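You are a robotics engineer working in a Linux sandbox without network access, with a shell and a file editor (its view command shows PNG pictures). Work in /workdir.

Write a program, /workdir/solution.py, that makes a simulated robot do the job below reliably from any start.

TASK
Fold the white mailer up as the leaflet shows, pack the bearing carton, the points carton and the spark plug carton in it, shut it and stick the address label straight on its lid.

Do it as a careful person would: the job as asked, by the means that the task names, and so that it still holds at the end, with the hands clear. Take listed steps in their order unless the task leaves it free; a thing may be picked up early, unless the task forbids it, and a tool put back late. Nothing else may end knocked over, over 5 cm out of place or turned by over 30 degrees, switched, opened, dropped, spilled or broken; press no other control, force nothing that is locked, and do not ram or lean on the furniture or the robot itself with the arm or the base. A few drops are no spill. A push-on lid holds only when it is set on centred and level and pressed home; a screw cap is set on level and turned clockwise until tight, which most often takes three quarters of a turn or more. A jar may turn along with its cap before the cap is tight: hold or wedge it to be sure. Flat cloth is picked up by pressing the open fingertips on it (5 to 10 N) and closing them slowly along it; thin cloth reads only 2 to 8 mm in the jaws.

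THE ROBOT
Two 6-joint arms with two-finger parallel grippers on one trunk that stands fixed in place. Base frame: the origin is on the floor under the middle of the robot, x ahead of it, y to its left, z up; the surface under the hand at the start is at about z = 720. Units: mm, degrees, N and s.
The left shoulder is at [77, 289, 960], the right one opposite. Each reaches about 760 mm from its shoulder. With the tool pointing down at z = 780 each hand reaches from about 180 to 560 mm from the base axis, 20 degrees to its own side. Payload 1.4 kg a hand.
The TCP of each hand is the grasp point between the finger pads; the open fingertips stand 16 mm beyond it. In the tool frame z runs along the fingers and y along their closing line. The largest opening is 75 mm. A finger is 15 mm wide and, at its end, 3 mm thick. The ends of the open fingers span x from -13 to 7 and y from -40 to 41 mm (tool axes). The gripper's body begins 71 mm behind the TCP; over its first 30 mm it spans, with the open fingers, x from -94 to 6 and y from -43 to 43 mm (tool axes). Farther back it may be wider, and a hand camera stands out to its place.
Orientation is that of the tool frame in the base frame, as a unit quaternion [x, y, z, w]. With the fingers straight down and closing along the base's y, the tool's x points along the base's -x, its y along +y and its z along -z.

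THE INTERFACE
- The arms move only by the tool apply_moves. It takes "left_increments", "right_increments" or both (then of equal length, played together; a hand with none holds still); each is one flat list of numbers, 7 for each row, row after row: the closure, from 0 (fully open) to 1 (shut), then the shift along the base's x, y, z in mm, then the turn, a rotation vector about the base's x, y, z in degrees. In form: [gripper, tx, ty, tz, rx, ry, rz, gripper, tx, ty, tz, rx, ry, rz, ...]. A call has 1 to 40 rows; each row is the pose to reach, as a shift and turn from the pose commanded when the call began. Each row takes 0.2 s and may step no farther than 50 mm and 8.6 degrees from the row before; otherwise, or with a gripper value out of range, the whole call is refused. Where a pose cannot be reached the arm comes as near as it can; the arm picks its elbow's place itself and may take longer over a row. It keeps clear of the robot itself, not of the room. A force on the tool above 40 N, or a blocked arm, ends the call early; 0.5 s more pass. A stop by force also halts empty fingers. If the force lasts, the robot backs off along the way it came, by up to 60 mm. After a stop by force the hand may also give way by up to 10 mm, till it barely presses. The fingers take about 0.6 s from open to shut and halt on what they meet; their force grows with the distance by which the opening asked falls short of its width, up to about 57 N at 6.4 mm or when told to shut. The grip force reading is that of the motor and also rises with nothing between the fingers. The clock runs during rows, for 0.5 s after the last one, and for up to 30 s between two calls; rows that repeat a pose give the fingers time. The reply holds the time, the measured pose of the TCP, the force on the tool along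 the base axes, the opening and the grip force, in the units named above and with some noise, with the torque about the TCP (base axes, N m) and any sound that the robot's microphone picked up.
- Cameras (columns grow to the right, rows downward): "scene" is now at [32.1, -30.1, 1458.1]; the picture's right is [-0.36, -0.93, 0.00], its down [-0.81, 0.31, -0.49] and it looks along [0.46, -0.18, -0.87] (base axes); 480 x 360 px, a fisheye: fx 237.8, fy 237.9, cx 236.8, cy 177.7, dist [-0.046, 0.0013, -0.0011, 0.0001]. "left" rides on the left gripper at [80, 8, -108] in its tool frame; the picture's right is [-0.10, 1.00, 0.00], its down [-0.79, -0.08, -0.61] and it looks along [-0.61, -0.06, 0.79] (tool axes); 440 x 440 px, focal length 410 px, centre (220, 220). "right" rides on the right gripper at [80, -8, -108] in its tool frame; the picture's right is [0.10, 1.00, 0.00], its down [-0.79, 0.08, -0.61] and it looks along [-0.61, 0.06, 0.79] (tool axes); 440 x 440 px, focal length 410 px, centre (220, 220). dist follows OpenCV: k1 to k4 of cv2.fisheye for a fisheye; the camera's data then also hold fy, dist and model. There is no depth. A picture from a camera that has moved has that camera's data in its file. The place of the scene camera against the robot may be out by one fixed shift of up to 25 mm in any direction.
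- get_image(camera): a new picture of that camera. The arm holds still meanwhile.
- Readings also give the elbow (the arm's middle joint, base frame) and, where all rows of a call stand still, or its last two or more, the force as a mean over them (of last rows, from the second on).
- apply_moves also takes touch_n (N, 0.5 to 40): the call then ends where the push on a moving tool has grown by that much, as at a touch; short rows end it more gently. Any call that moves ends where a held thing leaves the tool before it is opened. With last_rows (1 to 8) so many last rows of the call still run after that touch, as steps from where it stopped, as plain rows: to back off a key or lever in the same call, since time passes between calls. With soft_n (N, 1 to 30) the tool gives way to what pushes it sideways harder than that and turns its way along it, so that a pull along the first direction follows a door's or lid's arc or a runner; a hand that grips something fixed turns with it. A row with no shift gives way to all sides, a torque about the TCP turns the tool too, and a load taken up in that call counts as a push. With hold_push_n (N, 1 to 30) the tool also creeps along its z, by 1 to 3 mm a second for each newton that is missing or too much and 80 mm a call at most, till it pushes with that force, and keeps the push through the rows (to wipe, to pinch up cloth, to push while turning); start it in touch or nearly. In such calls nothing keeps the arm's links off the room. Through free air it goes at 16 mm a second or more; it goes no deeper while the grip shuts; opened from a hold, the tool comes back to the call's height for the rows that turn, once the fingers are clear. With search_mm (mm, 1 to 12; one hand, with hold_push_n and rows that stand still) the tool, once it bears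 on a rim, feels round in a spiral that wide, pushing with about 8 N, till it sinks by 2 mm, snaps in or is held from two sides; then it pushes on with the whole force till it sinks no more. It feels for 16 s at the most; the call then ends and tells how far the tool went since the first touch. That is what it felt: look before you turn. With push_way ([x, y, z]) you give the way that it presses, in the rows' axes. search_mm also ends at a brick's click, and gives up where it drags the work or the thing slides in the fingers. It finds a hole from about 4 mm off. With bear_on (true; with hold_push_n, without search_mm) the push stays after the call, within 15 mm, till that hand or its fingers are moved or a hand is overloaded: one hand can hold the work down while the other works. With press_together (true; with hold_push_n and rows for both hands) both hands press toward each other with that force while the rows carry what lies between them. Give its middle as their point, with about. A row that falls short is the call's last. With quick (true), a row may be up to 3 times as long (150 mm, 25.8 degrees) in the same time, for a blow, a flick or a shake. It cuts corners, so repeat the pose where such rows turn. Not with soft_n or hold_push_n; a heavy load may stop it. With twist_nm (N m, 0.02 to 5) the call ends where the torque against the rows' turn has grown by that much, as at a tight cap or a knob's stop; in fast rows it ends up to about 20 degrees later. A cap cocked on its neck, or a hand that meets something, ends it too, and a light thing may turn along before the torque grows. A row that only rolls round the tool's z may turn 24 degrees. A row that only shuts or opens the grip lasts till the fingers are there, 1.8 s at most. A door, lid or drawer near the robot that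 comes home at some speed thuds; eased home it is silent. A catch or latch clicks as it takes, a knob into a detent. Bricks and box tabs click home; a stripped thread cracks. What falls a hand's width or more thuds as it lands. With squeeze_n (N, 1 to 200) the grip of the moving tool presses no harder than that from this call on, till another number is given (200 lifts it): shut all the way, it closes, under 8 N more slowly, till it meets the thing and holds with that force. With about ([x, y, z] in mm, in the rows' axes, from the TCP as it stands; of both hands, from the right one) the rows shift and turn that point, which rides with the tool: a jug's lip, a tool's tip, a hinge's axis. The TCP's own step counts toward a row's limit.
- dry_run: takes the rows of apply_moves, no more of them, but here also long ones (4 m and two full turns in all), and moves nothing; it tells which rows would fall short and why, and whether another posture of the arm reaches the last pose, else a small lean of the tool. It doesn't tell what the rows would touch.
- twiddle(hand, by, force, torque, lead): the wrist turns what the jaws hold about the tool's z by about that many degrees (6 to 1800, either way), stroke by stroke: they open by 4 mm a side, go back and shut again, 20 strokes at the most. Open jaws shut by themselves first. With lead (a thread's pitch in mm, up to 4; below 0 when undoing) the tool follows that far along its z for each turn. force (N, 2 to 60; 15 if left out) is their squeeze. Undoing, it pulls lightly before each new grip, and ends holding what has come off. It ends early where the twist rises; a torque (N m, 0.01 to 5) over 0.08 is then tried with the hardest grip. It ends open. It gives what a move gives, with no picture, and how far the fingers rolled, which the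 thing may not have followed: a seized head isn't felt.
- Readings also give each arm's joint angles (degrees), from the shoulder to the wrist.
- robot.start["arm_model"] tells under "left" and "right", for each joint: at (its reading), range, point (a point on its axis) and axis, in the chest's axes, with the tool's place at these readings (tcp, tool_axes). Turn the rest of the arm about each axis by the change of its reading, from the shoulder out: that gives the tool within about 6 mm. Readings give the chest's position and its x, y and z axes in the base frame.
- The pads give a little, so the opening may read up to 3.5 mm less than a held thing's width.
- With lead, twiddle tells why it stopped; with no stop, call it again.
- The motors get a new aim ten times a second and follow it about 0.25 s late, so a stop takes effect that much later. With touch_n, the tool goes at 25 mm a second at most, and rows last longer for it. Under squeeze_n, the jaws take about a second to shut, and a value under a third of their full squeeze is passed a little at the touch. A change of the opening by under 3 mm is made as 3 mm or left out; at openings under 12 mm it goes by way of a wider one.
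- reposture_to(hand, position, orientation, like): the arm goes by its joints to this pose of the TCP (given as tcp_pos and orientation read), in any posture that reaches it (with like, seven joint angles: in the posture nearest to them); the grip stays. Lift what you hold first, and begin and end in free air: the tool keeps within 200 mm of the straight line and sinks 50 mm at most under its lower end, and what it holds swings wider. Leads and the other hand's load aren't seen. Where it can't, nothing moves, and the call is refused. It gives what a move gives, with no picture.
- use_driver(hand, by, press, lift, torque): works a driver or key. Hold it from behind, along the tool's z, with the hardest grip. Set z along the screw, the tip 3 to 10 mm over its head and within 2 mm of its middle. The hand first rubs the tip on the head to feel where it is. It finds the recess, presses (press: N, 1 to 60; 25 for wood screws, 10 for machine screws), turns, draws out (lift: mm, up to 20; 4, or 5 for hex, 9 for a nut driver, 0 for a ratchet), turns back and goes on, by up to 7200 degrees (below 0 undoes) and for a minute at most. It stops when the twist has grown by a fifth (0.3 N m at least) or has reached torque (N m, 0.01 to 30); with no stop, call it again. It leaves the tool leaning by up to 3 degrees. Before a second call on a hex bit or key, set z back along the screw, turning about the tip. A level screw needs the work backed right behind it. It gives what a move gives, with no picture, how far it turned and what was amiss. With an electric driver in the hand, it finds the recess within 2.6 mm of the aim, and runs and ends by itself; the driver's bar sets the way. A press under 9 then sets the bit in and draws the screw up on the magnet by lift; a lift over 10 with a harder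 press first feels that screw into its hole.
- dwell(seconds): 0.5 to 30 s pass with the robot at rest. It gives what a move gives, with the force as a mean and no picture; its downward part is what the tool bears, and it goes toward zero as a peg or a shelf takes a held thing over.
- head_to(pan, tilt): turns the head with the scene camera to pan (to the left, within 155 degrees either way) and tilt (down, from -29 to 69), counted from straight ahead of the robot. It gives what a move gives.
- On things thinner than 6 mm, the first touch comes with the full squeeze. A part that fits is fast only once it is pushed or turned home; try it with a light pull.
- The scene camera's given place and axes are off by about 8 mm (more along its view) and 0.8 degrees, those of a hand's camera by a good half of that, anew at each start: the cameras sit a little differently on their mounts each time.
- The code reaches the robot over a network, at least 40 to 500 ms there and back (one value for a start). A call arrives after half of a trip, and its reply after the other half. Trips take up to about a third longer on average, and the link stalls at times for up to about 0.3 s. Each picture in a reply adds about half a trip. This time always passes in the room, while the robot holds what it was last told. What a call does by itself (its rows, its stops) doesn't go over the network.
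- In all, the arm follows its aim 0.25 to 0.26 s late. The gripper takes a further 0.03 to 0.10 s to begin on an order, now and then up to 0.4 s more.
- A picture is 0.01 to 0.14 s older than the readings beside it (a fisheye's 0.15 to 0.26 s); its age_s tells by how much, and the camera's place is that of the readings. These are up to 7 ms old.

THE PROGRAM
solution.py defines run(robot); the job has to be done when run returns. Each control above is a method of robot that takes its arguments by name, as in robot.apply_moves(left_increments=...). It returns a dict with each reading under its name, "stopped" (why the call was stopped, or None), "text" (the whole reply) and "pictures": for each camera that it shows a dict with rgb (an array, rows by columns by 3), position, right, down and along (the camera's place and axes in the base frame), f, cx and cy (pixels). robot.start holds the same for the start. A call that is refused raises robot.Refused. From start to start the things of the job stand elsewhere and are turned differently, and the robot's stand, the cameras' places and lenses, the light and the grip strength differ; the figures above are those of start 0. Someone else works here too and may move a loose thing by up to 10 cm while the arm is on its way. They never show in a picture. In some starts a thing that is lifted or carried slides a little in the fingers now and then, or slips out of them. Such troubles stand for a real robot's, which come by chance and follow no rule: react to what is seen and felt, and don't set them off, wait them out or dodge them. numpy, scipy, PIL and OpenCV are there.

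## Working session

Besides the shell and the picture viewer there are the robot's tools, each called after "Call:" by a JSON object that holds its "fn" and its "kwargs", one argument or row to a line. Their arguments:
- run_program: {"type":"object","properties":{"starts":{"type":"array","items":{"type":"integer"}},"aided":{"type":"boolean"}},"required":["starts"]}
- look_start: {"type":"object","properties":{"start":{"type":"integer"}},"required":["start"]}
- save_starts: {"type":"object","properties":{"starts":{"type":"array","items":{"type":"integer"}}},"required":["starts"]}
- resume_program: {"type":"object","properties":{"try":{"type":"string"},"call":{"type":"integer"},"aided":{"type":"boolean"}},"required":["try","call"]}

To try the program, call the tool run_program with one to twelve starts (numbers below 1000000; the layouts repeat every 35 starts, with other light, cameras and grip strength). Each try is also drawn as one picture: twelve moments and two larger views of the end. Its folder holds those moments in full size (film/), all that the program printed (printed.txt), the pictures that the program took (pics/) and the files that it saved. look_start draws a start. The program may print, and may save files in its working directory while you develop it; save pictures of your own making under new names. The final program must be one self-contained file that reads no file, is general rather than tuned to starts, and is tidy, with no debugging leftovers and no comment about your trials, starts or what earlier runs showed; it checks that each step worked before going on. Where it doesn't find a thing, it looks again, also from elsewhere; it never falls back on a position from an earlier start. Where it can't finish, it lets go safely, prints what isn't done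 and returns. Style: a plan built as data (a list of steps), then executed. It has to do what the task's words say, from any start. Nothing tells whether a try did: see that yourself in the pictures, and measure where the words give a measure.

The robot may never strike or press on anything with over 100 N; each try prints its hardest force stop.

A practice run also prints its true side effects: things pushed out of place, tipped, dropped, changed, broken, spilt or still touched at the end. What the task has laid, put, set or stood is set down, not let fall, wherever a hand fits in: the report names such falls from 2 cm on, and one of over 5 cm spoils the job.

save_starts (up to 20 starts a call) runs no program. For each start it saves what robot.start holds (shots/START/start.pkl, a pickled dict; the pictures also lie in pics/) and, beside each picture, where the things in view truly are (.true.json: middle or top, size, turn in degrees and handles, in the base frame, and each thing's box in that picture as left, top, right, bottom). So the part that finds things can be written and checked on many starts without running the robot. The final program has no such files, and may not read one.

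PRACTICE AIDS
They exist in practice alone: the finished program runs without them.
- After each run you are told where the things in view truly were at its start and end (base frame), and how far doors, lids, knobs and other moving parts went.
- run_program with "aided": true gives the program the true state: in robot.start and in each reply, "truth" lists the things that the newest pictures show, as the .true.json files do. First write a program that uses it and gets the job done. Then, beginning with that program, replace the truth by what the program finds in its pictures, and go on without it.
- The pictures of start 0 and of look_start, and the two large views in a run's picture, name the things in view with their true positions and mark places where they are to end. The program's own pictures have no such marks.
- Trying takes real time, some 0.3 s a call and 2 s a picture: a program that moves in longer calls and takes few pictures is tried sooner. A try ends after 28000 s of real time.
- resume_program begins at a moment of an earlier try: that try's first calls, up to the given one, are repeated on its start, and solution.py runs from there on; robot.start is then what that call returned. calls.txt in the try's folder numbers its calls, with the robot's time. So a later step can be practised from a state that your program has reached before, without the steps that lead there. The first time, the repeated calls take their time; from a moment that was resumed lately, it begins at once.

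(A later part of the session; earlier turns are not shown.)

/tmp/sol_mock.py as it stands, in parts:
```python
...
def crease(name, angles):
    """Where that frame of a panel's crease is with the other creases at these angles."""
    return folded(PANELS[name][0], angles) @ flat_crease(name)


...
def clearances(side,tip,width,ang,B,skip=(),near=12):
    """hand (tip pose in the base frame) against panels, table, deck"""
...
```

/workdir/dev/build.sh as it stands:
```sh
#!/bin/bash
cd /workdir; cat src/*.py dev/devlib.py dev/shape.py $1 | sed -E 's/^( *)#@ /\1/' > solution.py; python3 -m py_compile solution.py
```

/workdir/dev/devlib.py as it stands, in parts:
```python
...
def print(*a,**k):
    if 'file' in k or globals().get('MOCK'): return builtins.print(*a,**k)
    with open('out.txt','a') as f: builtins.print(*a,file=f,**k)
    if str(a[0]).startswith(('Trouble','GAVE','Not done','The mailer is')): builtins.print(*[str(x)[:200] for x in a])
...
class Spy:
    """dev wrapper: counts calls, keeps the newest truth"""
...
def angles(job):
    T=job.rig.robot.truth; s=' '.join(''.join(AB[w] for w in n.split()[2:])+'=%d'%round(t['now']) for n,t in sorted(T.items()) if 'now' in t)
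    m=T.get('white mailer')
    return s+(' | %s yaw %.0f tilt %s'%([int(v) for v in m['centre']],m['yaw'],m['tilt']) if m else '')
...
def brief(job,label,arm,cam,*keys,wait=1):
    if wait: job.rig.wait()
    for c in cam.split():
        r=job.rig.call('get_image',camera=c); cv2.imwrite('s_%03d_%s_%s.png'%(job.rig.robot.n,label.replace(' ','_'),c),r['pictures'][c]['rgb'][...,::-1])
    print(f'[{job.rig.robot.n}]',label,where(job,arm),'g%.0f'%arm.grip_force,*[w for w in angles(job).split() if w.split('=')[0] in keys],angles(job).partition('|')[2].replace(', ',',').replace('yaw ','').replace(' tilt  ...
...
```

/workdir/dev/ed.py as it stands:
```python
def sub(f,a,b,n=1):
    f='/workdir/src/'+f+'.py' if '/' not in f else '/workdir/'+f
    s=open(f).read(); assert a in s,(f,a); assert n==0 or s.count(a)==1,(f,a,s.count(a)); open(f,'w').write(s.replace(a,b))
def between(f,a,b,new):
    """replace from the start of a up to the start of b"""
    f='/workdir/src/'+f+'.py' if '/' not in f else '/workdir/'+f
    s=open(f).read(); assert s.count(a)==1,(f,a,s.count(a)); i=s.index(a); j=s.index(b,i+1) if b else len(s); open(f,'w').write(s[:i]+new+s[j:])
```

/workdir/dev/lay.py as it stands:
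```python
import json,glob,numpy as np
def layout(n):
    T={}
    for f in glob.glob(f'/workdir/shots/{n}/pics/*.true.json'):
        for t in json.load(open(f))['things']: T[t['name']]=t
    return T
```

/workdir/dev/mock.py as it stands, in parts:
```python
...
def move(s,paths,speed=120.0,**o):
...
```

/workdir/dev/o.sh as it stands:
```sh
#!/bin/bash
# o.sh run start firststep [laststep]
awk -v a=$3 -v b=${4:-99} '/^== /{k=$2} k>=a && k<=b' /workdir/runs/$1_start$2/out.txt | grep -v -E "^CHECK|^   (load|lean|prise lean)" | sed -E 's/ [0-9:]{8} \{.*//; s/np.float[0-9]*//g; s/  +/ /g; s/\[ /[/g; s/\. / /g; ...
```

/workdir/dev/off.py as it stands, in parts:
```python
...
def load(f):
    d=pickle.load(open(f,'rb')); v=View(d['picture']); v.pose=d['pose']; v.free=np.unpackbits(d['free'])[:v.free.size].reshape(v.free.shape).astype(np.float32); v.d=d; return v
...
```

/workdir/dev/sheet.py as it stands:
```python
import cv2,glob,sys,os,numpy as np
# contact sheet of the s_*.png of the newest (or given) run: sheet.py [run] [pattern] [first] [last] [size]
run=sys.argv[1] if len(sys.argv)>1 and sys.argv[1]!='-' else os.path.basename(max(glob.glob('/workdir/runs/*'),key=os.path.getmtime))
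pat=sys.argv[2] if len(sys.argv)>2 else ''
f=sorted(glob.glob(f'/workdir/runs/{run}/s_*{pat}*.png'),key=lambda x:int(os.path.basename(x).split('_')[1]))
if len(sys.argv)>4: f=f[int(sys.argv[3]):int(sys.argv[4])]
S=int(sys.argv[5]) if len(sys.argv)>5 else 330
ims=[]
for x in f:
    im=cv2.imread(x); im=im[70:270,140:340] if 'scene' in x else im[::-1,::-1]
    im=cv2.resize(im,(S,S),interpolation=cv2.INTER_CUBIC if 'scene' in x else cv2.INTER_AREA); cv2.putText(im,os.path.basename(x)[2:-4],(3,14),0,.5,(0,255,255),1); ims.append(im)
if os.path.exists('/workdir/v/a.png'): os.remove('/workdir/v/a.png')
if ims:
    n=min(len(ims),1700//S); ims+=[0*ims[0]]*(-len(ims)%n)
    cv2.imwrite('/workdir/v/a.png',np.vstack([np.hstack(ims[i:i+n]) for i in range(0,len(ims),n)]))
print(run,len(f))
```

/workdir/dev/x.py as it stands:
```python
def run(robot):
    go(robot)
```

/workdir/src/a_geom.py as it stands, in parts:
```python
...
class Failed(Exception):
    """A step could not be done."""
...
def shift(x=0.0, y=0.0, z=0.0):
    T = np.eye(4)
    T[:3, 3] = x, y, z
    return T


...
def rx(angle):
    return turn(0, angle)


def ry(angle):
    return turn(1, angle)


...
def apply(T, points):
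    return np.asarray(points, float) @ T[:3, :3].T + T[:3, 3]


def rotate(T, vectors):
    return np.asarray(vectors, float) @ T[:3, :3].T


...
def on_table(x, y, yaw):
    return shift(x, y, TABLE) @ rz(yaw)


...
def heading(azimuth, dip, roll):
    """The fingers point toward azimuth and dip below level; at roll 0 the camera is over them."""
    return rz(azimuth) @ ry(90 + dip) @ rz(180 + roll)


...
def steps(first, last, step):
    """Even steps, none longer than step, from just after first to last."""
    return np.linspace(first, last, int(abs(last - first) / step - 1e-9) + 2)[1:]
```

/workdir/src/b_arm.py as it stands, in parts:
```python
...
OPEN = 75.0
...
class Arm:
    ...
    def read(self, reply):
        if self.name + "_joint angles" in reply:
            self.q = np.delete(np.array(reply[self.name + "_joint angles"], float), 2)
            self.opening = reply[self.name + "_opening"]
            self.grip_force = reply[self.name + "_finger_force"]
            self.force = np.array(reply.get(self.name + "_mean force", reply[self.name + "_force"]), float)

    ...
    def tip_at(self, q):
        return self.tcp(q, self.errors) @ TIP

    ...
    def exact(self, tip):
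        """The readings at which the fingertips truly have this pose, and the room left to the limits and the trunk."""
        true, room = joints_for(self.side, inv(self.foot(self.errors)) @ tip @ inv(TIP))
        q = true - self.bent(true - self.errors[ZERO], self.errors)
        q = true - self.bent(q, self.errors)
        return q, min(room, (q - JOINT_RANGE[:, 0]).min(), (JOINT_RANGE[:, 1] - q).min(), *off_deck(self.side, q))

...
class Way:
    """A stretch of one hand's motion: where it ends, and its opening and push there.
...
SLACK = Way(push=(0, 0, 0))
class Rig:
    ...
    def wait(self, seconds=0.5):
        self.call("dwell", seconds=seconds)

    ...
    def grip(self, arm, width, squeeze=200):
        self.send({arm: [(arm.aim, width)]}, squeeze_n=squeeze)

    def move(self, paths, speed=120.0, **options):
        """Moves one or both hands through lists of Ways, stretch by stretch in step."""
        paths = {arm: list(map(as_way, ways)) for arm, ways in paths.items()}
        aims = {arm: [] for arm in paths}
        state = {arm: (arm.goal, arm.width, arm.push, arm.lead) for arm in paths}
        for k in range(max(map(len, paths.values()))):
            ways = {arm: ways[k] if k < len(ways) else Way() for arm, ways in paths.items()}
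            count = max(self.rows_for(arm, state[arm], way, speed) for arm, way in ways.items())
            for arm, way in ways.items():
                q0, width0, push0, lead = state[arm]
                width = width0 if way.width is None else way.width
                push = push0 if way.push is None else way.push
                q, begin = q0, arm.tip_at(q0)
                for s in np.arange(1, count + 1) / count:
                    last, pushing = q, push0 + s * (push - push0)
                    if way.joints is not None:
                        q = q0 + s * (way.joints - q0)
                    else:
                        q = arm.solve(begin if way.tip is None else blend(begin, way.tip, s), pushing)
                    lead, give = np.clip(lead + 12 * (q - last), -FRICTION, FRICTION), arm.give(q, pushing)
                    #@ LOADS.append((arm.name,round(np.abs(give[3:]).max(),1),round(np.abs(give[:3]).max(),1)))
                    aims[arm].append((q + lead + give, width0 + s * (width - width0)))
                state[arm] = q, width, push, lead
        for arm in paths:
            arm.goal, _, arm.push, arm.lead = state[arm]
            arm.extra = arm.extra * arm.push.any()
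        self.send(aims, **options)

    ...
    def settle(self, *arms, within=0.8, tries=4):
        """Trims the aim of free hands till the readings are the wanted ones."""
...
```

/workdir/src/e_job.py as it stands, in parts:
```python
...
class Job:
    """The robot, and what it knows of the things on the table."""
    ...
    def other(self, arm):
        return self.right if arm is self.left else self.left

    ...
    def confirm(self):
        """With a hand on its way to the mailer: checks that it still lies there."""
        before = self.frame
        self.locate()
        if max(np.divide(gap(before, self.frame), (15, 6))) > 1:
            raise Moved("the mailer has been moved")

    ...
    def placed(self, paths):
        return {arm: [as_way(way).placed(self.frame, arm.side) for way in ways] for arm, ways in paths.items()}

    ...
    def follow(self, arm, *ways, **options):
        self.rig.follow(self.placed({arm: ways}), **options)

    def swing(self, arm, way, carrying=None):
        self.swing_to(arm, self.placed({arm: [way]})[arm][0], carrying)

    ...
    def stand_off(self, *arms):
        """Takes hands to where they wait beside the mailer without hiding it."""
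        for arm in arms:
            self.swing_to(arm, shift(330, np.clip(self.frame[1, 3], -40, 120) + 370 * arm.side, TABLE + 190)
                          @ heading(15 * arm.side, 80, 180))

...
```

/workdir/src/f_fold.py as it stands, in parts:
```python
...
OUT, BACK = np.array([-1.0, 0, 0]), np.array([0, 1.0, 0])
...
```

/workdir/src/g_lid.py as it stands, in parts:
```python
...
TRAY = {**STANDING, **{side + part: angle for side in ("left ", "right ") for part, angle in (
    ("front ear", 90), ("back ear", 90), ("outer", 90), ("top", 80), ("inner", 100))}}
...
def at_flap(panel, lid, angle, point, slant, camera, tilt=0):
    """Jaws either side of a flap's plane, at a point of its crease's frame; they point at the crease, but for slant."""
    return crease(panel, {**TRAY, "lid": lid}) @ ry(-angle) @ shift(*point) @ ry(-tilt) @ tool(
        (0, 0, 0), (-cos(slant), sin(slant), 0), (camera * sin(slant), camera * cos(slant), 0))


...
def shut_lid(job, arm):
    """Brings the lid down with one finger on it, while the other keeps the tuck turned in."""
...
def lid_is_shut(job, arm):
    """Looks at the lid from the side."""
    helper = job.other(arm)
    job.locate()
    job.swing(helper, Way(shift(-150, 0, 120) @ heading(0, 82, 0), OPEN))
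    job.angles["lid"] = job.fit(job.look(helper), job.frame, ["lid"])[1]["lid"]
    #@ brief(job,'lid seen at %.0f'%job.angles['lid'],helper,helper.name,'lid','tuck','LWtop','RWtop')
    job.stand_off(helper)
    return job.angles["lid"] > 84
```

```bash
cd /workdir; cat > dev/backscan.py <<'E'
import sys,os; sys.argv=sys.argv[:1]
exec(open('/workdir/dev/mock.py').read().split('#MAIN')[0])
class R: start=pickle.load(open('/workdir/shots/21/start.pkl','rb')); Refused=KeyError
job=Job(Spy(R())); L=job.left
base={**TRAY,'tuck':114,'left wing':104,'right wing':104}
frames=[on_table(432,0,-88),on_table(448,-5,-92)]
for x in (-80,-60,-40):
  out=[]
  for az in range(-40,11,10):
    for dip in range(5,76,10):
      for roll in range(-180,180,15):
        T=shift(x,68,48)@heading(az,dip,roll)
        room=min(L.exact(F@T)[1] for F in frames)
        if room<3: continue
        bad=[c for lid in (12,) for c in clearances(1,frames[0]@T,0,{**base,'lid':lid},frames[0],near=6) if 'ROOM' not in c]
        worst=min([9]+[float(c.split('=')[1]) if '=' in c else -9 for c in bad])
        out.append((worst,round(room),az,dip,roll,bad))
  print(x,len(out)); [print('  ',o) for o in sorted(out)[::-1][:8]]
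E
timeout 550 python3 dev/backscan.py
```

```text
-80 328
   (-0.0, 19, -10, 25, 165, ['back:f2@19=-0', 'lid:f2@16=3', 'left back ear:f2@19=-0', 'left outer:f2@26=-0', 'left top:f2@26=1', 'left inner:f2@22=3', 'left wing:f2@19=3'])
   (-0.0, 17, -10, 45, 150, ['back:f2@16=-0', 'lid:f2@19=1', 'left back ear:f2@20=3', 'left outer:f2@27=3', 'left top:f2@22=0', 'left inner:f2@22=1', 'left wing:f2@22=1'])
   (0.0, 13, -20, 45, -30, ['back:f1@22=0', 'lid:f1@19=3', 'left back ear:f1@18=0', 'left outer:f1@18=0', 'left top:f1@24=2', 'left inner:f1@22=3', 'left wing:f1@19=3'])
   (0.0, 12, 0, 65, 90, ['back:f1@9=0', 'lid:f2@16=0', 'left back ear:f1@22=4', 'left outer:f1@26=3', 'left top:f1@22=3', 'left inner:f1@19=3', 'left wing:f1@20=1'])
   (-0.0, 9, -30, 65, -30, ['back:f1@19=1', 'lid:f1@45=1', 'left back ear:f1@19=2', 'left outer:f1@20=-0', 'left top:f1@21=3', 'left inner:f1@19=4', 'left wing:f1@45=1'])
   (-0.0, 8, -10, 45, 135, ['back:f2@14=-0', 'lid:f2@19=0', 'left back ear:f2@20=4', 'left outer:f2@24=4', 'left top:f2@22=2', 'left inner:f2@22=2', 'left wing:f2@19=0'])
   (-0.0, 8, -10, 25, 150, ['back:f2@19=-0', 'lid:f2@19=4', 'left back ear:f2@22=-0', 'left outer:f2@26=-0', 'left top:f2@26=1', 'left inner:f2@19=3', 'left wing:f2@19=4'])
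   (-0.0, 5, -10, 35, 135, ['back:f2@19=-0', 'lid:f2@19=2', 'left back ear:f2@23=2', 'left outer:f2@27=1', 'left top:f2@22=0', 'left inner:f2@22=1', 'left wing:f2@19=3'])
-60 318
   (0.0, 24, 0, 45, 90, ['back:f2@16=0', 'lid:f2@16=0', 'left back ear:f1@38=2', 'left outer:f1@42=-0', 'left top:f1@38=3', 'left inner:f1@37=3', 'left wing:f1@34=1'])
   (0.0, 18, 0, 55, 90, ['back:f2@12=0', 'lid:f2@16=0', 'left wing:f1@32=2'])
   (0.0, 8, 0, 65, 90, ['back:f2@12=0', 'lid:f1@19=0', 'left wing:f1@39=3'])
   (-1.0, 49, 10, 55, -165, ['back:f2@11=-1', 'lid:motor@115=-1', 'tuck:motor@115=-1', 'left wing:plate@73=-1'])
   (-1.0, 48, 10, 45, 165, ['back:f2@13=-1', 'lid:f2@16=-1', 'tuck:plate@101=-0', 'left wing:f2@43=-1'])
   (-1.0, 48, 10, 45, 150, ['back:f2@11=-1', 'lid:f2@70=-1', 'left wing:plate@73=-1'])
   (-1.0, 48, 10, 45, -165, ['back:f2@13=-1', 'lid:f2@16=-1', 'tuck:plate@89=-1', 'left wing:f2@61=-1'])
   (-1.0, 48, 10, 45, -180, ['back:f2@13=-1', 'lid:f2@14=-1', 'tuck:plate@101=-0', 'left wing:f2@65=-1'])
-40 305
   (0.0, 22, 0, 45, 90, ['back:f2@5=0', 'lid:f1@38=0', 'left top:f1@55=5', 'left wing:f1@50=1'])
   (0.0, 15, 0, 55, 90, ['back:f1@7=0', 'lid:f2@16=0', 'left wing:f1@55=3'])
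   (-1.0, 49, 10, 55, -165, ['back:f2@16=-1', 'lid:motor@115=-1', 'tuck:plate@73=-1', 'left wing:plate@81=-1'])
   (-1.0, 49, 10, 45, 165, ['back:f2@10=-1', 'lid:plate@73=-1', 'tuck:plate@101=-0', 'left wing:plate@73=-1'])
   (-1.0, 49, 10, 45, -165, ['back:f2@14=-1', 'lid:f2@16=-1', 'tuck:plate@89=-1', 'left wing:motor@115=-1'])
   (-1.0, 49, 10, 45, -180, ['back:f2@16=-1', 'lid:f2@73=-1', 'tuck:plate@84=-1', 'left wing:plate@101=-1'])
   (-1.0, 47, 10, 45, 150, ['back:f2@8=-1', 'lid:plate@101=-1', 'left wing:plate@73=-1'])
   (-1.0, 46, 10, 45, 60, ['back:f1@46=-1', 'lid:f1@46=-1', 'left back ear:f1@54=2', 'left outer:f1@56=-0', 'left top:f1@54=-0', 'left inner:f1@51=0', 'left wing:f1@59=-1'])
```

```bash
cd /workdir/dev; python3 - <<'E'
from ed import *
between('g_lid','def shut_lid','def lid_is_shut','''def shut_lid(job, arm):
    """Brings the lid down with one finger on it, while the other keeps the tuck turned in. That pushes the mailer
    back, so the other hand backs it up."""
    helper = job.other(arm)

    def jaws(lid, point, tilt, slant, width, finger):
        T = at_flap("tuck", lid, 0, (point[0], -15, point[2]), slant, 1, tilt)
        return T @ shift(0, -finger * np.sign(T[:3, 1] @ rotate(rx(lid), -BACK)) * width / 2, 0)

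    def push(lid, along, onto):
        return rotate(crease("tuck", {**TRAY, "lid": lid}), (-along, 0, onto))

    def tucking(tuck):
        lid, tilt, slant, width, along, onto = between(tuck, (
            (58, -5, 12, -48, 58, 0, 0), (62, 5, 5, -46, 58, 1.5, 0.4), (70, 13, 0, -42, 58, 3, 0.2), (82, 15, -10, -38, 58, 4.3, 0),
            (95, 14, -18, -35, 54, 5.5, -0.3), (113, 14, -28, -35, 46, 6.6, -0.6)))
        return Way(jaws(lid, apply(ry(-tuck), (40, 0, -1.4)), tilt, slant, width, 1), width, push(lid, along, onto))

    def astride(lid, along=7.0):
        return Way(jaws(lid, (-38, 0, -1.4), -30, -35, 42, -1), 42, push(lid, along, np.interp(lid, (14, 30), (0, 2.6 - along / 5))),
                   loose=push(lid, 1, 0))

    def pressing(lid, width):
        depth, tilt = between(lid, ((70, 38, -30), (76, 36, -42), (90, 34, -57)))
        return Way(jaws(lid, (-depth, 0, -1.4), tilt, -35, width, -1), width, push(lid, 0, 3.5))

    def backing(force=0.0, off=0.0):
        return Way(shift(-30 - off, 68 + off / 2, 46 + off) @ heading(-3, 45, 90), 0, -force * BACK, loose=BACK)

    #@ K=('lid','tuck','Llidwing','Rlidwing','fW','bW'); base={**TRAY,'tuck':58,'left wing':104,'right wing':104}; job.assume={**base,'lid':-5}; TOUCH.update(['lid','front','tuck'])
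    job.swing(helper, backing(off=70))
    job.swing(arm, Way(shift(-50, 0, 25) @ tucking(58).tip, 58))
    job.confirm()
    job.move(arm, shift(z=14) @ tucking(58).tip)
    job.rig.settle(arm)
    #@ brief(job,'before',arm,arm.name,*K)
    for tuck in (58, 60, 62, 66, *steps(66, 113, 6), 113):
        #@ job.assume={**base,'lid':np.interp(tuck,(58,62,70),(-5,5,14)),'tuck':tuck}
        job.follow(arm, tucking(tuck), most=3)
        #@ brief(job,'t%d'%tuck,arm,arm.name*int(tuck in(62,113)),*K,wait=0)
    job.move(helper, shift(0, 14) @ backing().tip, backing(0.8), speed=80)
    #@ brief(job,'backed',helper,helper.name,*K)
    for lid in steps(14, 70, 7):
        #@ job.assume={**base,'lid':lid,'tuck':114}
        way = astride(lid)
        job.rig.follow(job.placed({arm: [way], helper: [backing(max(0.8, way.push[1] - 0.5))]}), most=3)
        #@ brief(job,'a%d'%lid,arm,arm.name*int(lid>65),*K,wait=0); brief(job,'   ',helper,'',wait=0)
    job.rig.move(job.placed({arm: [astride(70, 2.5)], helper: [backing(1.5)]}), 40)
    for lid, width in ((72, 54), (74, 62), (78, 70), (82, 70), (86, 70), (90, 70)):
        #@ job.assume={**base,'lid':lid,'tuck':np.interp(lid,(70,90),(104,90))}
        job.follow(arm, pressing(lid, width), most=3, speed=50)
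        #@ brief(job,'p%d'%lid,arm,arm.name*int(lid==78),*K,wait=0)
    for force in (6, 9):
        job.move(arm, Way(push=(0, 0, -force)))
        #@ brief(job,'press',arm,'',*K)
    job.move(helper, Way(shift(0, 14) @ backing().tip, push=(0, 0, 0)), backing(off=70))
    job.rig.wait(8)
    #@ brief(job,'home',arm,'',*K)
    job.move(arm, SLACK, shift(z=80) @ pressing(90, 70).tip, speed=40)
    job.angles.update(lid=90, tuck=90)
    job.stand_off(arm, helper)


''')
E
cd ..; dev/build.sh dev/x.py; V=2 timeout 500 python3 -u dev/mock.py 21 19 19 2>&1 | tail -60 | cut -c1-220
```

```text
#### layout 21 [(416, 20, -90), (415, 30, -88), (389, 90, -88), (440, 0, -90)]
  == 19 shut the lid
    do2213/shut_lid2061: [l back:f2@3 0] [l left wing:f1@58 4]
    do2213/shut_lid2066: [l back:f2@3 0]
    do2213/shut_lid2066: [l back:f2@3 0]
    do2213/shut_lid2066: [l back:f2@3 0]
    do2213/shut_lid2066: [l back:f2@3 0]
    do2213/shut_lid2066: [l back:f2@3 0]
    do2213/shut_lid2066: [l back:f2@3 0]
    do2213/shut_lid2066: [l back:f2@3 0]
    do2213/shut_lid2066: [l back:f2@3 0]
    do2213/shut_lid2068: [l back:f2@3 0]
    shut_lid2071:  BLOCK -4 r 3.5
    shut_lid2071:  BLOCK -3 r 3.5
    shut_lid2071:  BLOCK -1 r 3.5
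    shut_lid2071:  BLOCK 1 r 3.5
    shut_lid2071:  BLOCK 2 r 3.5
    shut_lid2071:  BLOCK 5 r 3.5
    do2213/shut_lid2074:  BLOCK -5 r 6.0
    do2213/shut_lid2074:  BLOCK -17 r 9.0
    do2213/shut_lid2079:  BLOCK -10 r 7.2
   5 s
```

Call:
{"fn": "resume_program", "kwargs": {
  "try": "093_start21",
  "call": 1305,
  "aided": true
}}

```text
start 21: the program ran to its end; ended at 2531 s after 181 calls; force stops 0; side effects: none; picture: runs/095_start21/film.png
truly, at the start (base frame, mm): white mailer middle [426.0, 30.0, 721.0], turned -81.0 degrees; bearing carton middle [583.0, 246.0, 729.0], turned -21.0 degrees; white mailer inside top [429.0, 30.0, 723.0], turned -81.0 degrees; points carton middle [482.0, -301.0, 730.0], turned -98.0 degrees; spark plug carton middle [401.0, 323.0, 732.0], turned 136.0 degrees; address label middle [558.0, -283.0, 795.0], turned -92.0 degrees; white mailer right front ear middle [355.0, -110.0, 721.0], turned to -0.0 degrees (shut 90.0, open 0.0); white mailer right wall top middle [451.0, -136.0, 721.0], turned to 0.0 degrees (shut 90.0, open 0.0); white mailer right outer wall middle [446.0, -103.0, 721.0], turned to 0.0 degrees (shut 90.0, open 0.0); white mailer right inner wall middle [456.0, -169.0, 721.0], turned to 0.0 degrees (shut 90.0, open 0.0); white mailer left front ear middle [316.0, 142.0, 721.0], turned to -0.0 degrees (shut 90.0, open 0.0); white mailer left outer wall middle [405.0, 162.0, 721.0], turned to 0.0 degrees (shut 90.0, open 0.0); white mailer left wall top middle [400.0, 196.0, 721.0], turned to 0.0 degrees (shut 90.0, open 0.0); white mailer front wall middle [335.0, 16.0, 721.0], turned to 0.0 degrees (shut 90.0, open 0.0); white mailer left inner wall middle [395.0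, 229.0, 721.0], turned to 0.0 degrees (shut 90.0, open 0.0); white mailer right back ear middle [535.0, -82.0, 721.0], turned to 0.0 degrees (shut 90.0, open 0.0)
truly, at the end (base frame, mm): address label middle [374.0, -62.0, 811.0], turned -103.0 degrees; white mailer right wall top middle [335.0, -132.0, 783.0], turned to 76.5 degrees (shut 90.0, open 0.0); label feeder middle [596.0, -285.0, 757.0], turned -92.0 degrees; white mailer lid middle [366.0, -36.0, 817.0], turned to 53.9 degrees (shut 90.0, open 0.0); white mailer tuck flap middle [293.0, -21.0, 841.0], turned to 55.8 degrees (shut 90.0, open 0.0); white mailer front wall middle [295.0, -22.0, 752.0], turned to 90.7 degrees (shut 90.0, open 0.0)
truly, parts that move: white mailer right front ear turns from 90 (shut) to 0 (open) degrees: -0 at the start, -0 to -0 on the way, -0 at the end; white mailer right wall top turns from 90 (shut) to 0 (open) degrees: 0 at the start, 0 to 76.6 on the way, 76.5 at the end; white mailer right outer wall turns from 90 (shut) to 0 (open) degrees: 0 at the start, 0 to 89.7 on the way, 89.7 at the end; white mailer right inner wall turns from 90 (shut) to 0 (open) degrees: 0 at the start, 0 to 102.7 on the way, 102.7 at the end; white mailer left front ear turns from 90 (shut) to 0 (open) degrees: -0 at the start, -0 to -0 on the way, -0 at the end; white mailer left outer wall turns from 90 (shut) to 0 (open) degrees: 0 at the start, 0 to 89.7 on the way, 89.7 at the end; white mailer left wall top turns from 90 (shut) to 0 (open) degrees: 0 at the start, 0 to 77.9 on the way, 77.9 at the end; white mailer front wall turns from 90 (shut) to 0 (open) degrees: 0 at the start, 0 to 91.3 on the way, 90.7 at the end
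Trouble as I tried to stick the label on: it isn't seen to be done.
GAVE UP stick the label on
```

```bash
cd /workdir; W=150 dev/o.sh 095 21 19 | awk 'NR<4 || NR>12'
```

```text
== 19 shut the lid
[1309] at [436 -4] -89.4 share 0.93 err [6.5 1.7 0.6] Rin=96/102 b=76/89 lid=17/-1 tuck=39/52
[1320] before r [-13.9 70.4 224.1] F[0.1 0.2 0.8] w58 g0 bW=89 fW=90 lid=-1 tuck=52 [429,-6,721] -90
[1331] t101 r [-14.9 19.3 155.9] F[1.8 -3.6 2.3] w52 g1 bW=91 fW=90 lid=12 tuck=106 [429,-6,721] -90
[1332] t107 r [-15.2 23.7 156 ] F[1.5 -3.4 3.8] w47 g2 bW=91 fW=90 lid=11 tuck=110 [429,-6,721] -90
[1334] t113 r [-15 24.7 150.9] F[0.9 -3.1 3.6] w45 g1 bW=91 fW=90 lid=12 tuck=115 [429,-6,721] -90
[1336] t113 r [-15 24.1 151 ] F[-1.1 0.2 4 ] w45 g2 bW=91 fW=90 lid=12 tuck=115 [429,-6,721] -90
[1339] backed l [-32.2 69.7 38.3] F[0.9 5.3 -0.9] w0 g46 bW=91 fW=90 Llidwing=103 lid=12 tuck=115 [429,-6,721] -90
 [1340] STOP stopped in row 5 (right hand): the held thing left the tool; the commanded pose is now the measured one
 stop dev ('r', array([-0.1, 1 , 2.7, -3 , 4.4, -0.7]), array([29., 4]), array([29., 50., 60., 63., 53., -54])) ('l', array([0.7, -1.8, 0.5, 2.2, -1.4
[1341] a21 r [-15.2 4.5 146.8] F[-0.5 -1 8.6] w33 g7 bW=91 fW=90 Llidwing=103 lid=27 tuck=115 [428,-6,721] -90
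[1341] l [-31.8 69.9 39 ] F[0.1 4.6 -2.6] w0 g46 
[1342] a28 r [-14.4 -6.4 130.7] F[-1.6 -0.2 6.8] w42 g3 bW=91 fW=90 Llidwing=103 lid=36 tuck=115 [428,-6,721] -90
[1342] l [-31.4 68.9 39.5] F[-0.4 3.5 -1 ] w0 g46 
[1343] a35 r [-14.4 -14.9 121 ] F[-1.6 -1.4 4.8] w42 g3 bW=91 fW=90 Llidwing=103 lid=43 tuck=115 [428,-6,721] -90
[1343] l [-30.1 68.4 43.4] F[0.6 4.4 -1.7] w0 g46 
[1344] a42 r [-14.5 -20.9 113.9] F[-1 -2.6 3.4] w42 g2 bW=91 fW=90 Llidwing=103 lid=49 tuck=115 [428,-6,721] -90
[1344] l [-29.2 68.3 45.3] F[0.2 4.3 -1.7] w0 g46 
 [1345] STOP stopped in row 4 (right hand): the held thing left the tool; the commanded pose is now the measured one
 stop dev ('r', array([-1.1, -0.5, 0.3, -4.9, 6.8, -2.2]), array([40., 9]), array([38., 26., 112., 10., 70., -53])) ('l', array([0.8, -1.3, 0.9, 4.7, 
[1346] a49 r [-15.2 -25.9 105.5] F[-1.5 -4.3 2.7] w42 g2 bW=91 fW=90 Llidwing=103 lid=54 tuck=115 [428,-6,721] -90
[1346] l [-28.5 68.3 48.7] F[1.5 5.2 -0.9] w0 g46 
[1347] a56 r [-15.2 -30.2 96.3] F[-2.2 -5.5 2.7] w42 g2 bW=91 fW=90 Llidwing=103 lid=60 tuck=115 [428,-6,721] -90
[1347] l [-28.2 69 49.8] F[0.7 7.3 -1.1] w0 g46 
[1348] a63 r [-11.8 -30.5 87.1] F[1.1 -7.4 4.3] w42 g3 bW=91 fW=90 Llidwing=103 lid=65 tuck=115 [432,-7,721] -88
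[1348] l [-26.6 70.8 49.7] F[0.5 8.8 -1.1] w0 g46 
[1350] a70 r [-9.9 -32.1 74.5] F[0.4 -7.3 2.7] w42 g2 bW=91 fW=90 Llidwing=103 lid=72 tuck=115 [433,-7,721] -86
[1350] l [-27.4 71.7 49.8] F[0.6 7.4 -1.4] w0 g46 
[1352] p72 r [-7.6 -28.1 77 ] F[4.4 -0.5 6.4] w54 g0 bW=91 fW=89 Llidwing=103 lid=71 tuck=111 [434,-7,721] -85
[1353] p74 r [-17.9 -31.8 79.1] F[2.8 -0.3 5.1] w62 g0 bW=91 fW=88 Llidwing=103 lid=68 tuck=110 [428,2,721] -86
[1355] p78 r [-23.2 -32.6 81.8] F[3.1 -0.4 5.4] w70 g1 bW=91 fW=88 Llidwing=103 lid=57 Rlidwing=103 tuck=92 [424,5,721] -86
[1356] p82 r [-22.9 -31.9 83 ] F[5.1 1.2 11.4] w69 g0 bW=91 fW=88 Llidwing=103 lid=57 Rlidwing=103 tuck=92 [424,5,722] -86
[1357] p86 r [-22.4 -30.3 83.5] F[8.2 -1.2 18.7] w69 g0 bW=91 fW=89 Llidwing=103 lid=56 Rlidwing=103 tuck=94 [424,5,721] -86
[1358] p90 r [-22.9 -28.7 82.2] F[9.1 -3.6 21.4] w69 g0 bW=91 fW=91 Llidwing=103 lid=56 Rlidwing=103 tuck=96 [424,5,721] -86
[1360] press r [-23.1 -27.5 81.6] F[6.7 -2.5 18.6] w69 g0 bW=91 fW=91 Llidwing=103 lid=56 Rlidwing=103 tuck=97 [424,5,721] -86
[1362] press r [-22.3 -26.5 81.3] F[7 -3 21.6] w68 g0 bW=91 fW=91 Llidwing=103 lid=56 Rlidwing=103 tuck=98 [424,5,721] -86
[1365] home r [-22.8 -26.1 81.3] F[6.5 -2.6 20.7] w69 g0 bW=91 fW=91 Llidwing=103 lid=56 Rlidwing=103 tuck=99 [424,6,721] -86
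[1370] at [434 -12] -84.7 share 0.89 err [7.9 -0.1 0.3] Rin=96/103 lid=90/32 LbE=103/90 tuck=90/68
[1375] lid seen at 92 l [-151.1 -1.8 118.8] F[-0.5 -1.9 0.2] w75 g0 LWtop=78 lid=32 tuck=68 [426,-12,721] -85
== 20 stick the label on
 label 30 5 [-3.2 0.4 1.1] 2.5 0.95
[1408] at label r [273.6 75.9 79 ] F[0.3 -0.1 -1 ] w26 g0 
[1414] peeled r [276.5 73.7 164.5] F[0.3 1.8 -0.5] w0 g60 
[1416] at [434 -13] -84.7 share 0.91 err [7.9 -1.3 0.3] Rin=96/103 b=81/89 lid=93/32 tuck=90/68
[1419] at [436 -16] -84.6 share 0.90 err [9.6 -3.8 0.4] lid=93/40 Lout=83/90 tuck=90/68
[1423] above r [16.6 -11.5 117.9] F[-0.1 -0.1 1.7] w0 g60 
[1461] pressed l [22.5 28.1 70.2] F[0.2 -0.4 12 ] w0 g46 
Trouble as I tried to stick the label on: it isn't seen to be done.
GAVE UP stick the label on
[1486] failed l [-378.4 -73.5 189.5] F[0.2 1.4 0.3] w40 r [358.5 -137.5 191.2] F[0 2 0.7] w75 | fW=91 lid=54 RWtop=76 tuck=56
```

```bash
cd /workdir; python3 dev/sheet.py 095_start21 "" 3 9 330; ls runs/095_start21/s_*; cat src/h_label.py; grep -n "def best_angle" -A22 src/c_see.py
```

```text
095_start21 6
runs/095_start21/s_1320_before_right.png
runs/095_start21/s_1324_t62_right.png
runs/095_start21/s_1334_t113_right.png
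runs/095_start21/s_1336_t113_right.png
runs/095_start21/s_1339_backed_left.png
runs/095_start21/s_1350_a70_right.png
runs/095_start21/s_1355_p78_right.png
runs/095_start21/s_1375_lid_seen_at_92_left.png
runs/095_start21/s_1408_at_label_right.png
runs/095_start21/s_1414_peeled_right.png
runs/095_start21/s_1423_above_right.png
runs/095_start21/s_1461_pressed_left.png
runs/095_start21/s_1484_failed_scene.png
runs/095_start21/s_1485_failed_left.png
runs/095_start21/s_1486_failed_right.png
# ---------------------------------------------------------------- the label

PINCHED = 14.0                  # the length of the label's free end that is taken between the fingers
PEEL = ((3, 12, 4), (8, 25, 10), (16, 38, 15), (20, 52, 15), (15, 70, 15), (0, 90, 10))      # ahead, up, more dip
LABEL_PLACE = (17, 0)


def at_label(dip, slant):
    """Jaws over and under a strip that runs along x and dips; they point along it, but for slant."""
    return ry(dip) @ tool((0, 0, 0), (cos(slant), sin(slant), 0), (0, -1, 0))


def laying(job, slant, angle, height=0):
    """The pose at which the label's far end lies on the lid and the rest of it rises at an angle."""
    free = LABEL[0] - PINCHED - 4
    far_end = job.frame @ shift(LABEL_PLACE[0], LABEL_PLACE[1] + LABEL[0] / 2, LID) @ rz(90)
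    return far_end @ shift(-free * cos(angle), 0, free * sin(angle) + height) @ at_label(28, slant)


def peel_label(job, arm):
    """Takes the label by its free end and peels it off the feeder. Gives the slant of the fingers on it."""
    def path(label, dip, slant):
        pose = lambda x, z, more=0: label @ shift(PINCHED - LABEL[0] / 2 + x, 0, z) @ at_label(dip + more, slant)
        return [pose(-42, 30), pose(-22, 3), pose(0, 0)] + [pose(*step) for step in PEEL]

    def merit(dip, slant):
        room = arm.room(*path(job.label, dip, slant), laying(job, slant, 5), laying(job, slant, 38, 30))
        return min(room, 5) - (dip - 30) / 8 - abs(slant - 5) / 20

    job.label = job.find(find_label, "label")
    dip, slant = max(product(range(30, 56, 5), range(-15, 56, 10)), key=lambda choice: merit(*choice))
    job.swing_to(arm, Way(path(job.label, dip, slant)[0], OPEN))
    job.rig.settle(arm)
    view = job.look(arm)
    light = np.minimum(view.light / 2.2, 1)
    seen = max((fit_place(view, light, label_faces, seek(view, [(light, label_faces)], shift(z=z) @ job.label, 14, (-4, 0, 4), 2.0), 6.0)
                for z in (-6, 0, 6)), key=lambda fit: fit[1])
    #@ print('   label',dip,slant,(seen[0]-job.label)[:3,3],round(yaw_of(seen[0])-yaw_of(job.label),1),round(seen[1],2))
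    if seen[1] < 0.6:
        raise Moved("the label isn't where it was")
    _, before, grasp, *peel = path(seen[0], dip, slant)
    job.rig.move({arm: [Way(before, 26)]}, 60)
    job.rig.settle(arm)
    job.rig.move({arm: [grasp]}, 30)
    job.rig.settle(arm)
    #@ brief(job,'at label',arm,arm.name)
    job.rig.grip(arm, 0)
    job.rig.wait(1)
    job.rig.move({arm: peel}, 30)
    #@ brief(job,'peeled',arm,arm.name)
    return slant


def stick_label(job, arm):
    """Lays the label on the lid from its far end on; the other hand presses it down."""
    helper = job.other(arm)
    dab = lambda y, height=0: shift(LABEL_PLACE[0], LABEL_PLACE[1] + y, LID + height) @ heading(-15, 58, 180)
    slant = peel_label(job, arm)
    job.locate()
    job.swing_to(arm, laying(job, slant, 38, 55))
    job.confirm()
    job.rig.move({arm: [laying(job, slant, 38, 55), laying(job, slant, 38, 12)]})
    job.rig.settle(arm, within=0.5)
    #@ brief(job,'above',arm,arm.name)
    for angle in (38, 30, 20, 10, 5):
        job.rig.move({arm: [laying(job, slant, angle)]}, 30)
        job.rig.settle(arm, tries=2)
    job.swing(helper, Way(shift(-135, 10, 25) @ dab(24), 0))
    job.move(helper, dab(24, 20), dab(24, 6))
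    job.rig.settle(helper)
    job.move(helper, dab(24), Way(push=(0, 0, -7)), speed=30)
    #@ brief(job,'pressed',helper,helper.name)
    job.rig.grip(arm, 6)
    away = [shift(*rotate(job.frame, way)) @ laying(job, slant, 5) for way in ((0, -15, 5), (0, -35, 15), (110, -45, 60))]
    job.rig.move({arm: away[:2]}, 20)
    job.rig.move({arm: away[2:]})
    job.stand_off(arm)
    job.move(helper, SLACK, dab(24, 25))
    for y, width in product((36, 18, 0, -18, -36), (0, 40)):
        pose = lambda height: shift(LABEL_PLACE[0], LABEL_PLACE[1] + y, LID + height) @ heading(60, 80, 180)
        job.move(helper, Way(pose(14), width), pose(2), Way(push=-7 * UP), SLACK, pose(14), speed=60)
    job.move(helper, pose(60))
    job.stand_off(helper)


def label_is_on(job, arm):
    """Whether the label's print is seen on the lid, and lies straight."""
    over = lambda dip: Way(shift(-20, -10 + 2 * (dip - 105), LID + 80) @ heading(90, dip, 180), OPEN)
    job.swing(arm, over(job.handiest(arm, (105, 95, 85, 75), lambda dip: [over(dip)])))
    view = job.look(arm)
    job.stand_off(arm)
    x, y = np.meshgrid(np.arange(-75, 75, 0.5), np.arange(-52, 52, 0.5))
    uv = view.project(apply(job.frame, np.stack([x, y, 0 * x + LID], -1)))
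    light = sample(view.light, uv)
    ink = (light < 0.65 * np.median(light)) & (sample(view.free, uv) > 0.99)
    if ink.sum() < 400:
        return False
    lines = lambda a: np.square(np.histogram(y[ink] * cos(a) - x[ink] * sin(a), np.arange(-90, 90, 0.7))[0]).sum()
    skew = max(np.arange(-45, 45, 0.5), key=lines)
    #@ print('   ink',ink.sum(),skew,x[ink].mean(),y[ink].mean())
    return abs(skew) < 8


331:def best_angle(view, frame, angles, name, tried):
332-    """Of some angles of a crease, the one at which the mailer best covers the card that is seen."""
333-    card = np.interp(view.blue - view.red, (0, 0.63, 0.95, 1.2), (0, 1, 1, 0)) * (view.light > 0.75)
334-    evidence = (card - 0.55) * view.free
335-    scores = [(view.cover(mailer_faces(frame, {**angles, name: a})) * evidence).sum() - 0.05 * abs(a - angles.get(name, 0))
336-              for a in tried]
337-    return tried[int(np.argmax(scores))]
338-
339-
340-def fit_mailer(view, frame, angles, spreads):
341-    """The mailer's frame and angles, of which those in spreads are unsure by so much; and the share that fits."""
342-    frame_of = lambda x: shift(*x[:2]) @ frame @ rz(x[2])
343-    angles_of = lambda x: {**angles, **dict(zip(spreads, x[3:]))}
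344-    x, information, share = fit_shape(
345-        view, view.card, lambda x: mailer_faces(frame_of(x), angles_of(x)),
346-        np.r_[0, 0, 0, [angles.get(name, 0.0) for name in spreads]], (10, 10, 4, *spreads.values()), (4, 3, 2, 2))
347-    return frame_of(x), angles_of(x), share
348-
349-
```

View /workdir/v/a.png

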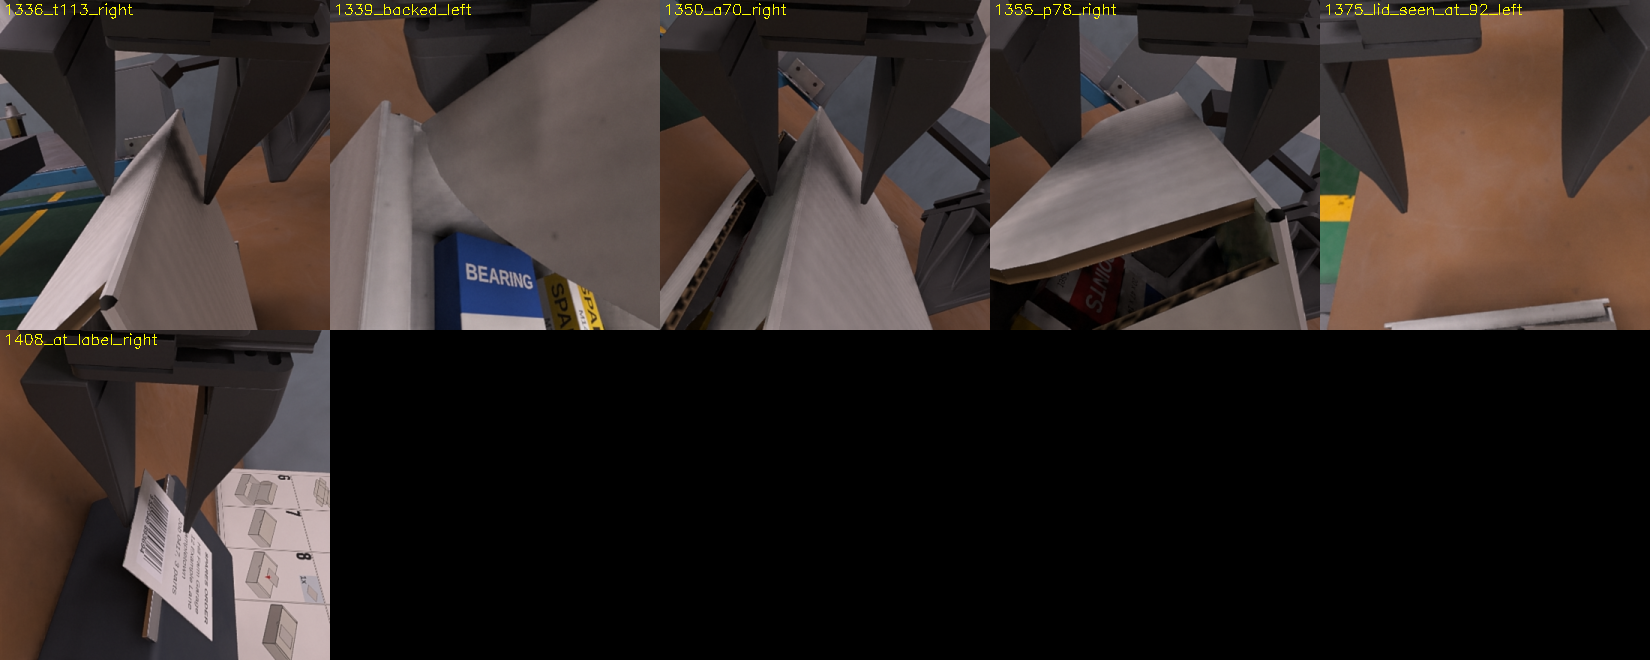

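```bash
cd /workdir/dev; python3 - <<'E'
from ed import *
between('g_lid','    def astride(lid, along=7.0):','    def backing(','''    def astride(lid, along=7.0):
        return Way(jaws(lid, (-30, 0, -1.4), -30, -35, 33, -1), 33, push(lid, along, np.interp(lid, (14, 30), (0, 2.2 - along / 7))),
                   loose=push(lid, 1, 0))

    def pressing(lid, width=62):
        return Way(jaws(lid, (-30, 0, -1.4), -10 - 0.7 * lid, -35, width, -1), width, push(lid, 0, 3.5))

''')
between('g_lid','''    job.move(helper, shift(0, 14) @ backing().tip, backing(0.8), speed=80)''','''    job.move(helper, Way(shift(0, 14)''','''    job.move(helper, shift(0, 14) @ backing().tip, backing(0.8), speed=80)
    job.rig.grip(arm, 33)
    #@ brief(job,'backed',helper,helper.name,*K); brief(job,'   ',arm,'',wait=0)
    for lid in steps(14, 66, 7):
        #@ job.assume={**base,'lid':lid,'tuck':114}
        way = astride(lid)
        job.rig.follow(job.placed({arm: [way], helper: [backing(max(0.8, way.push[1] - 0.5))]}), most=3)
        #@ brief(job,'a%d'%lid,arm,arm.name*int(lid>65),*K,wait=0)
    job.rig.move(job.placed({arm: [Way(pressing(68, 33).tip, 33, push(68, 2, 3))], helper: [backing(1.5)]}), 60)
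    #@ brief(job,'turned',arm,arm.name,*K,wait=0)
    for lid in (69, 73, 78, 84, 90, 90):
        #@ job.assume={**base,'lid':lid,'tuck':np.interp(lid,(70,90),(104,90))}
        job.follow(arm, pressing(lid), most=3, speed=50)
        #@ brief(job,'p%d'%lid,arm,arm.name*int(lid==78),*K,wait=0)
        if (arm.tip - arm.wanted)[2, 3] > 16:
            raise Failed("the lid doesn't go down")
    for force in (6, 9):
        job.move(arm, Way(push=(0, 0, -force)))
        #@ brief(job,'press',arm,'',*K)
''')
sub('g_lid','pressing(90, 70).tip','pressing(90).tip')
sub('g_lid','heading(0, 82, 0), OPEN','heading(0, 82, 180), OPEN')
sub('b_arm','''                    aims[arm].append((q + lead + give, width0 + s * (width - width0)))''','''                    aims[arm].append((q + lead + give, width0 + np.floor(s * notches) / notches * (width - width0)))''')
sub('b_arm','''                q, begin = q0, arm.tip_at(q0)
''','''                q, begin = q0, arm.tip_at(q0)
                notches = max(1, abs(width - width0) // 3.2)            # the jaws make no smaller steps
''')
E
cd ..; dev/build.sh dev/x.py; V=2 timeout 500 python3 -u dev/mock.py 21 19 19 2>&1 | tail -60 | cut -c1-220 | uniq
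```

```text
#### layout 21 [(416, 20, -90), (415, 30, -88), (389, 90, -88), (440, 0, -90)]
  == 19 shut the lid
    do2217/shut_lid2061: [l back:f2@3 0] [l left wing:f1@58 4]
    do2217/shut_lid2067: [l back:f2@3 0]
    do2217/shut_lid2069: [l back:f2@3 0]
    shut_lid2073:  BLOCK 4 r 3.5
    shut_lid2073:  BLOCK 5 r 3.5
    shut_lid2073:  BLOCK 7 r 3.5
    do2217/shut_lid2078:  BLOCK 5 r 6.0
    do2217/shut_lid2078:  BLOCK -2 r 9.0
    do2217/shut_lid2083:  BLOCK 2 r 7.2
   5 s
```

Call:
{"fn": "resume_program", "kwargs": {
  "try": "093_start21",
  "call": 1305,
  "aided": true
}}

```text
start 21: the program ran to its end; ended at 2540 s after 191 calls; force stops 0; side effects: none; picture: runs/096_start21/film.png
truly, at the start (base frame, mm): white mailer middle [426.0, 30.0, 721.0], turned -81.0 degrees; bearing carton middle [583.0, 246.0, 729.0], turned -21.0 degrees; white mailer inside top [429.0, 30.0, 723.0], turned -81.0 degrees; points carton middle [482.0, -301.0, 730.0], turned -98.0 degrees; spark plug carton middle [401.0, 323.0, 732.0], turned 136.0 degrees; address label middle [558.0, -283.0, 795.0], turned -92.0 degrees; white mailer right front ear middle [355.0, -110.0, 721.0], turned to -0.0 degrees (shut 90.0, open 0.0); white mailer right wall top middle [451.0, -136.0, 721.0], turned to 0.0 degrees (shut 90.0, open 0.0); white mailer right outer wall middle [446.0, -103.0, 721.0], turned to 0.0 degrees (shut 90.0, open 0.0); white mailer right inner wall middle [456.0, -169.0, 721.0], turned to 0.0 degrees (shut 90.0, open 0.0); white mailer left front ear middle [316.0, 142.0, 721.0], turned to -0.0 degrees (shut 90.0, open 0.0); white mailer left outer wall middle [405.0, 162.0, 721.0], turned to 0.0 degrees (shut 90.0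, open 0.0); white mailer left wall top middle [400.0, 196.0, 721.0], turned to 0.0 degrees (shut 90.0, open 0.0); white mailer front wall middle [335.0, 16.0, 721.0], turned to 0.0 degrees (shut 90.0, open 0.0); white mailer left inner wall middle [395.0, 229.0, 721.0], turned to 0.0 degrees (shut 90.0, open 0.0); white mailer right back ear middle [535.0, -82.0, 721.0], turned to 0.0 degrees (shut 90.0, open 0.0)
truly, at the end (base frame, mm): address label middle [429.0, -28.0, 782.0], turned -88.0 degrees; white mailer left wall top middle [414.0, 91.0, 783.0], turned to 77.9 degrees (shut 90.0, open 0.0); white mailer right wall top middle [424.0, -109.0, 783.0], turned to 76.5 degrees (shut 90.0, open 0.0); label feeder middle [596.0, -285.0, 757.0], turned -92.0 degrees; white mailer lid middle [420.0, -9.0, 780.0], turned to 91.3 degrees (shut 90.0, open 0.0); white mailer front wall middle [358.0, -12.0, 752.0], turned to 89.4 degrees (shut 90.0, open 0.0)
truly, parts that move: white mailer right front ear turns from 90 (shut) to 0 (open) degrees: -0 at the start, -0 to 89.6 on the way, 89.6 at the end; white mailer right wall top turns from 90 (shut) to 0 (open) degrees: 0 at the start, 0 to 76.6 on the way, 76.5 at the end; white mailer right outer wall turns from 90 (shut) to 0 (open) degrees: 0 at the start, 0 to 89.7 on the way, 89.7 at the end; white mailer right inner wall turns from 90 (shut) to 0 (open) degrees: 0 at the start, 0 to 102.6 on the way, 102.6 at the end; white mailer left front ear turns from 90 (shut) to 0 (open) degrees: -0 at the start, -0 to 89.6 on the way, 89.6 at the end; white mailer left outer wall turns from 90 (shut) to 0 (open) degrees: 0 at the start, 0 to 89.7 on the way, 89.7 at the end; white mailer left wall top turns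 from 90 (shut) to 0 (open) degrees: 0 at the start, 0 to 77.9 on the way, 77.9 at the end; white mailer front wall turns from 90 (shut) to 0 (open) degrees: 0 at the start, 0 to 89.7 on the way, 89.4 at the end
Trouble as I tried to stick the label on: it isn't seen to be done.
GAVE UP stick the label on
```

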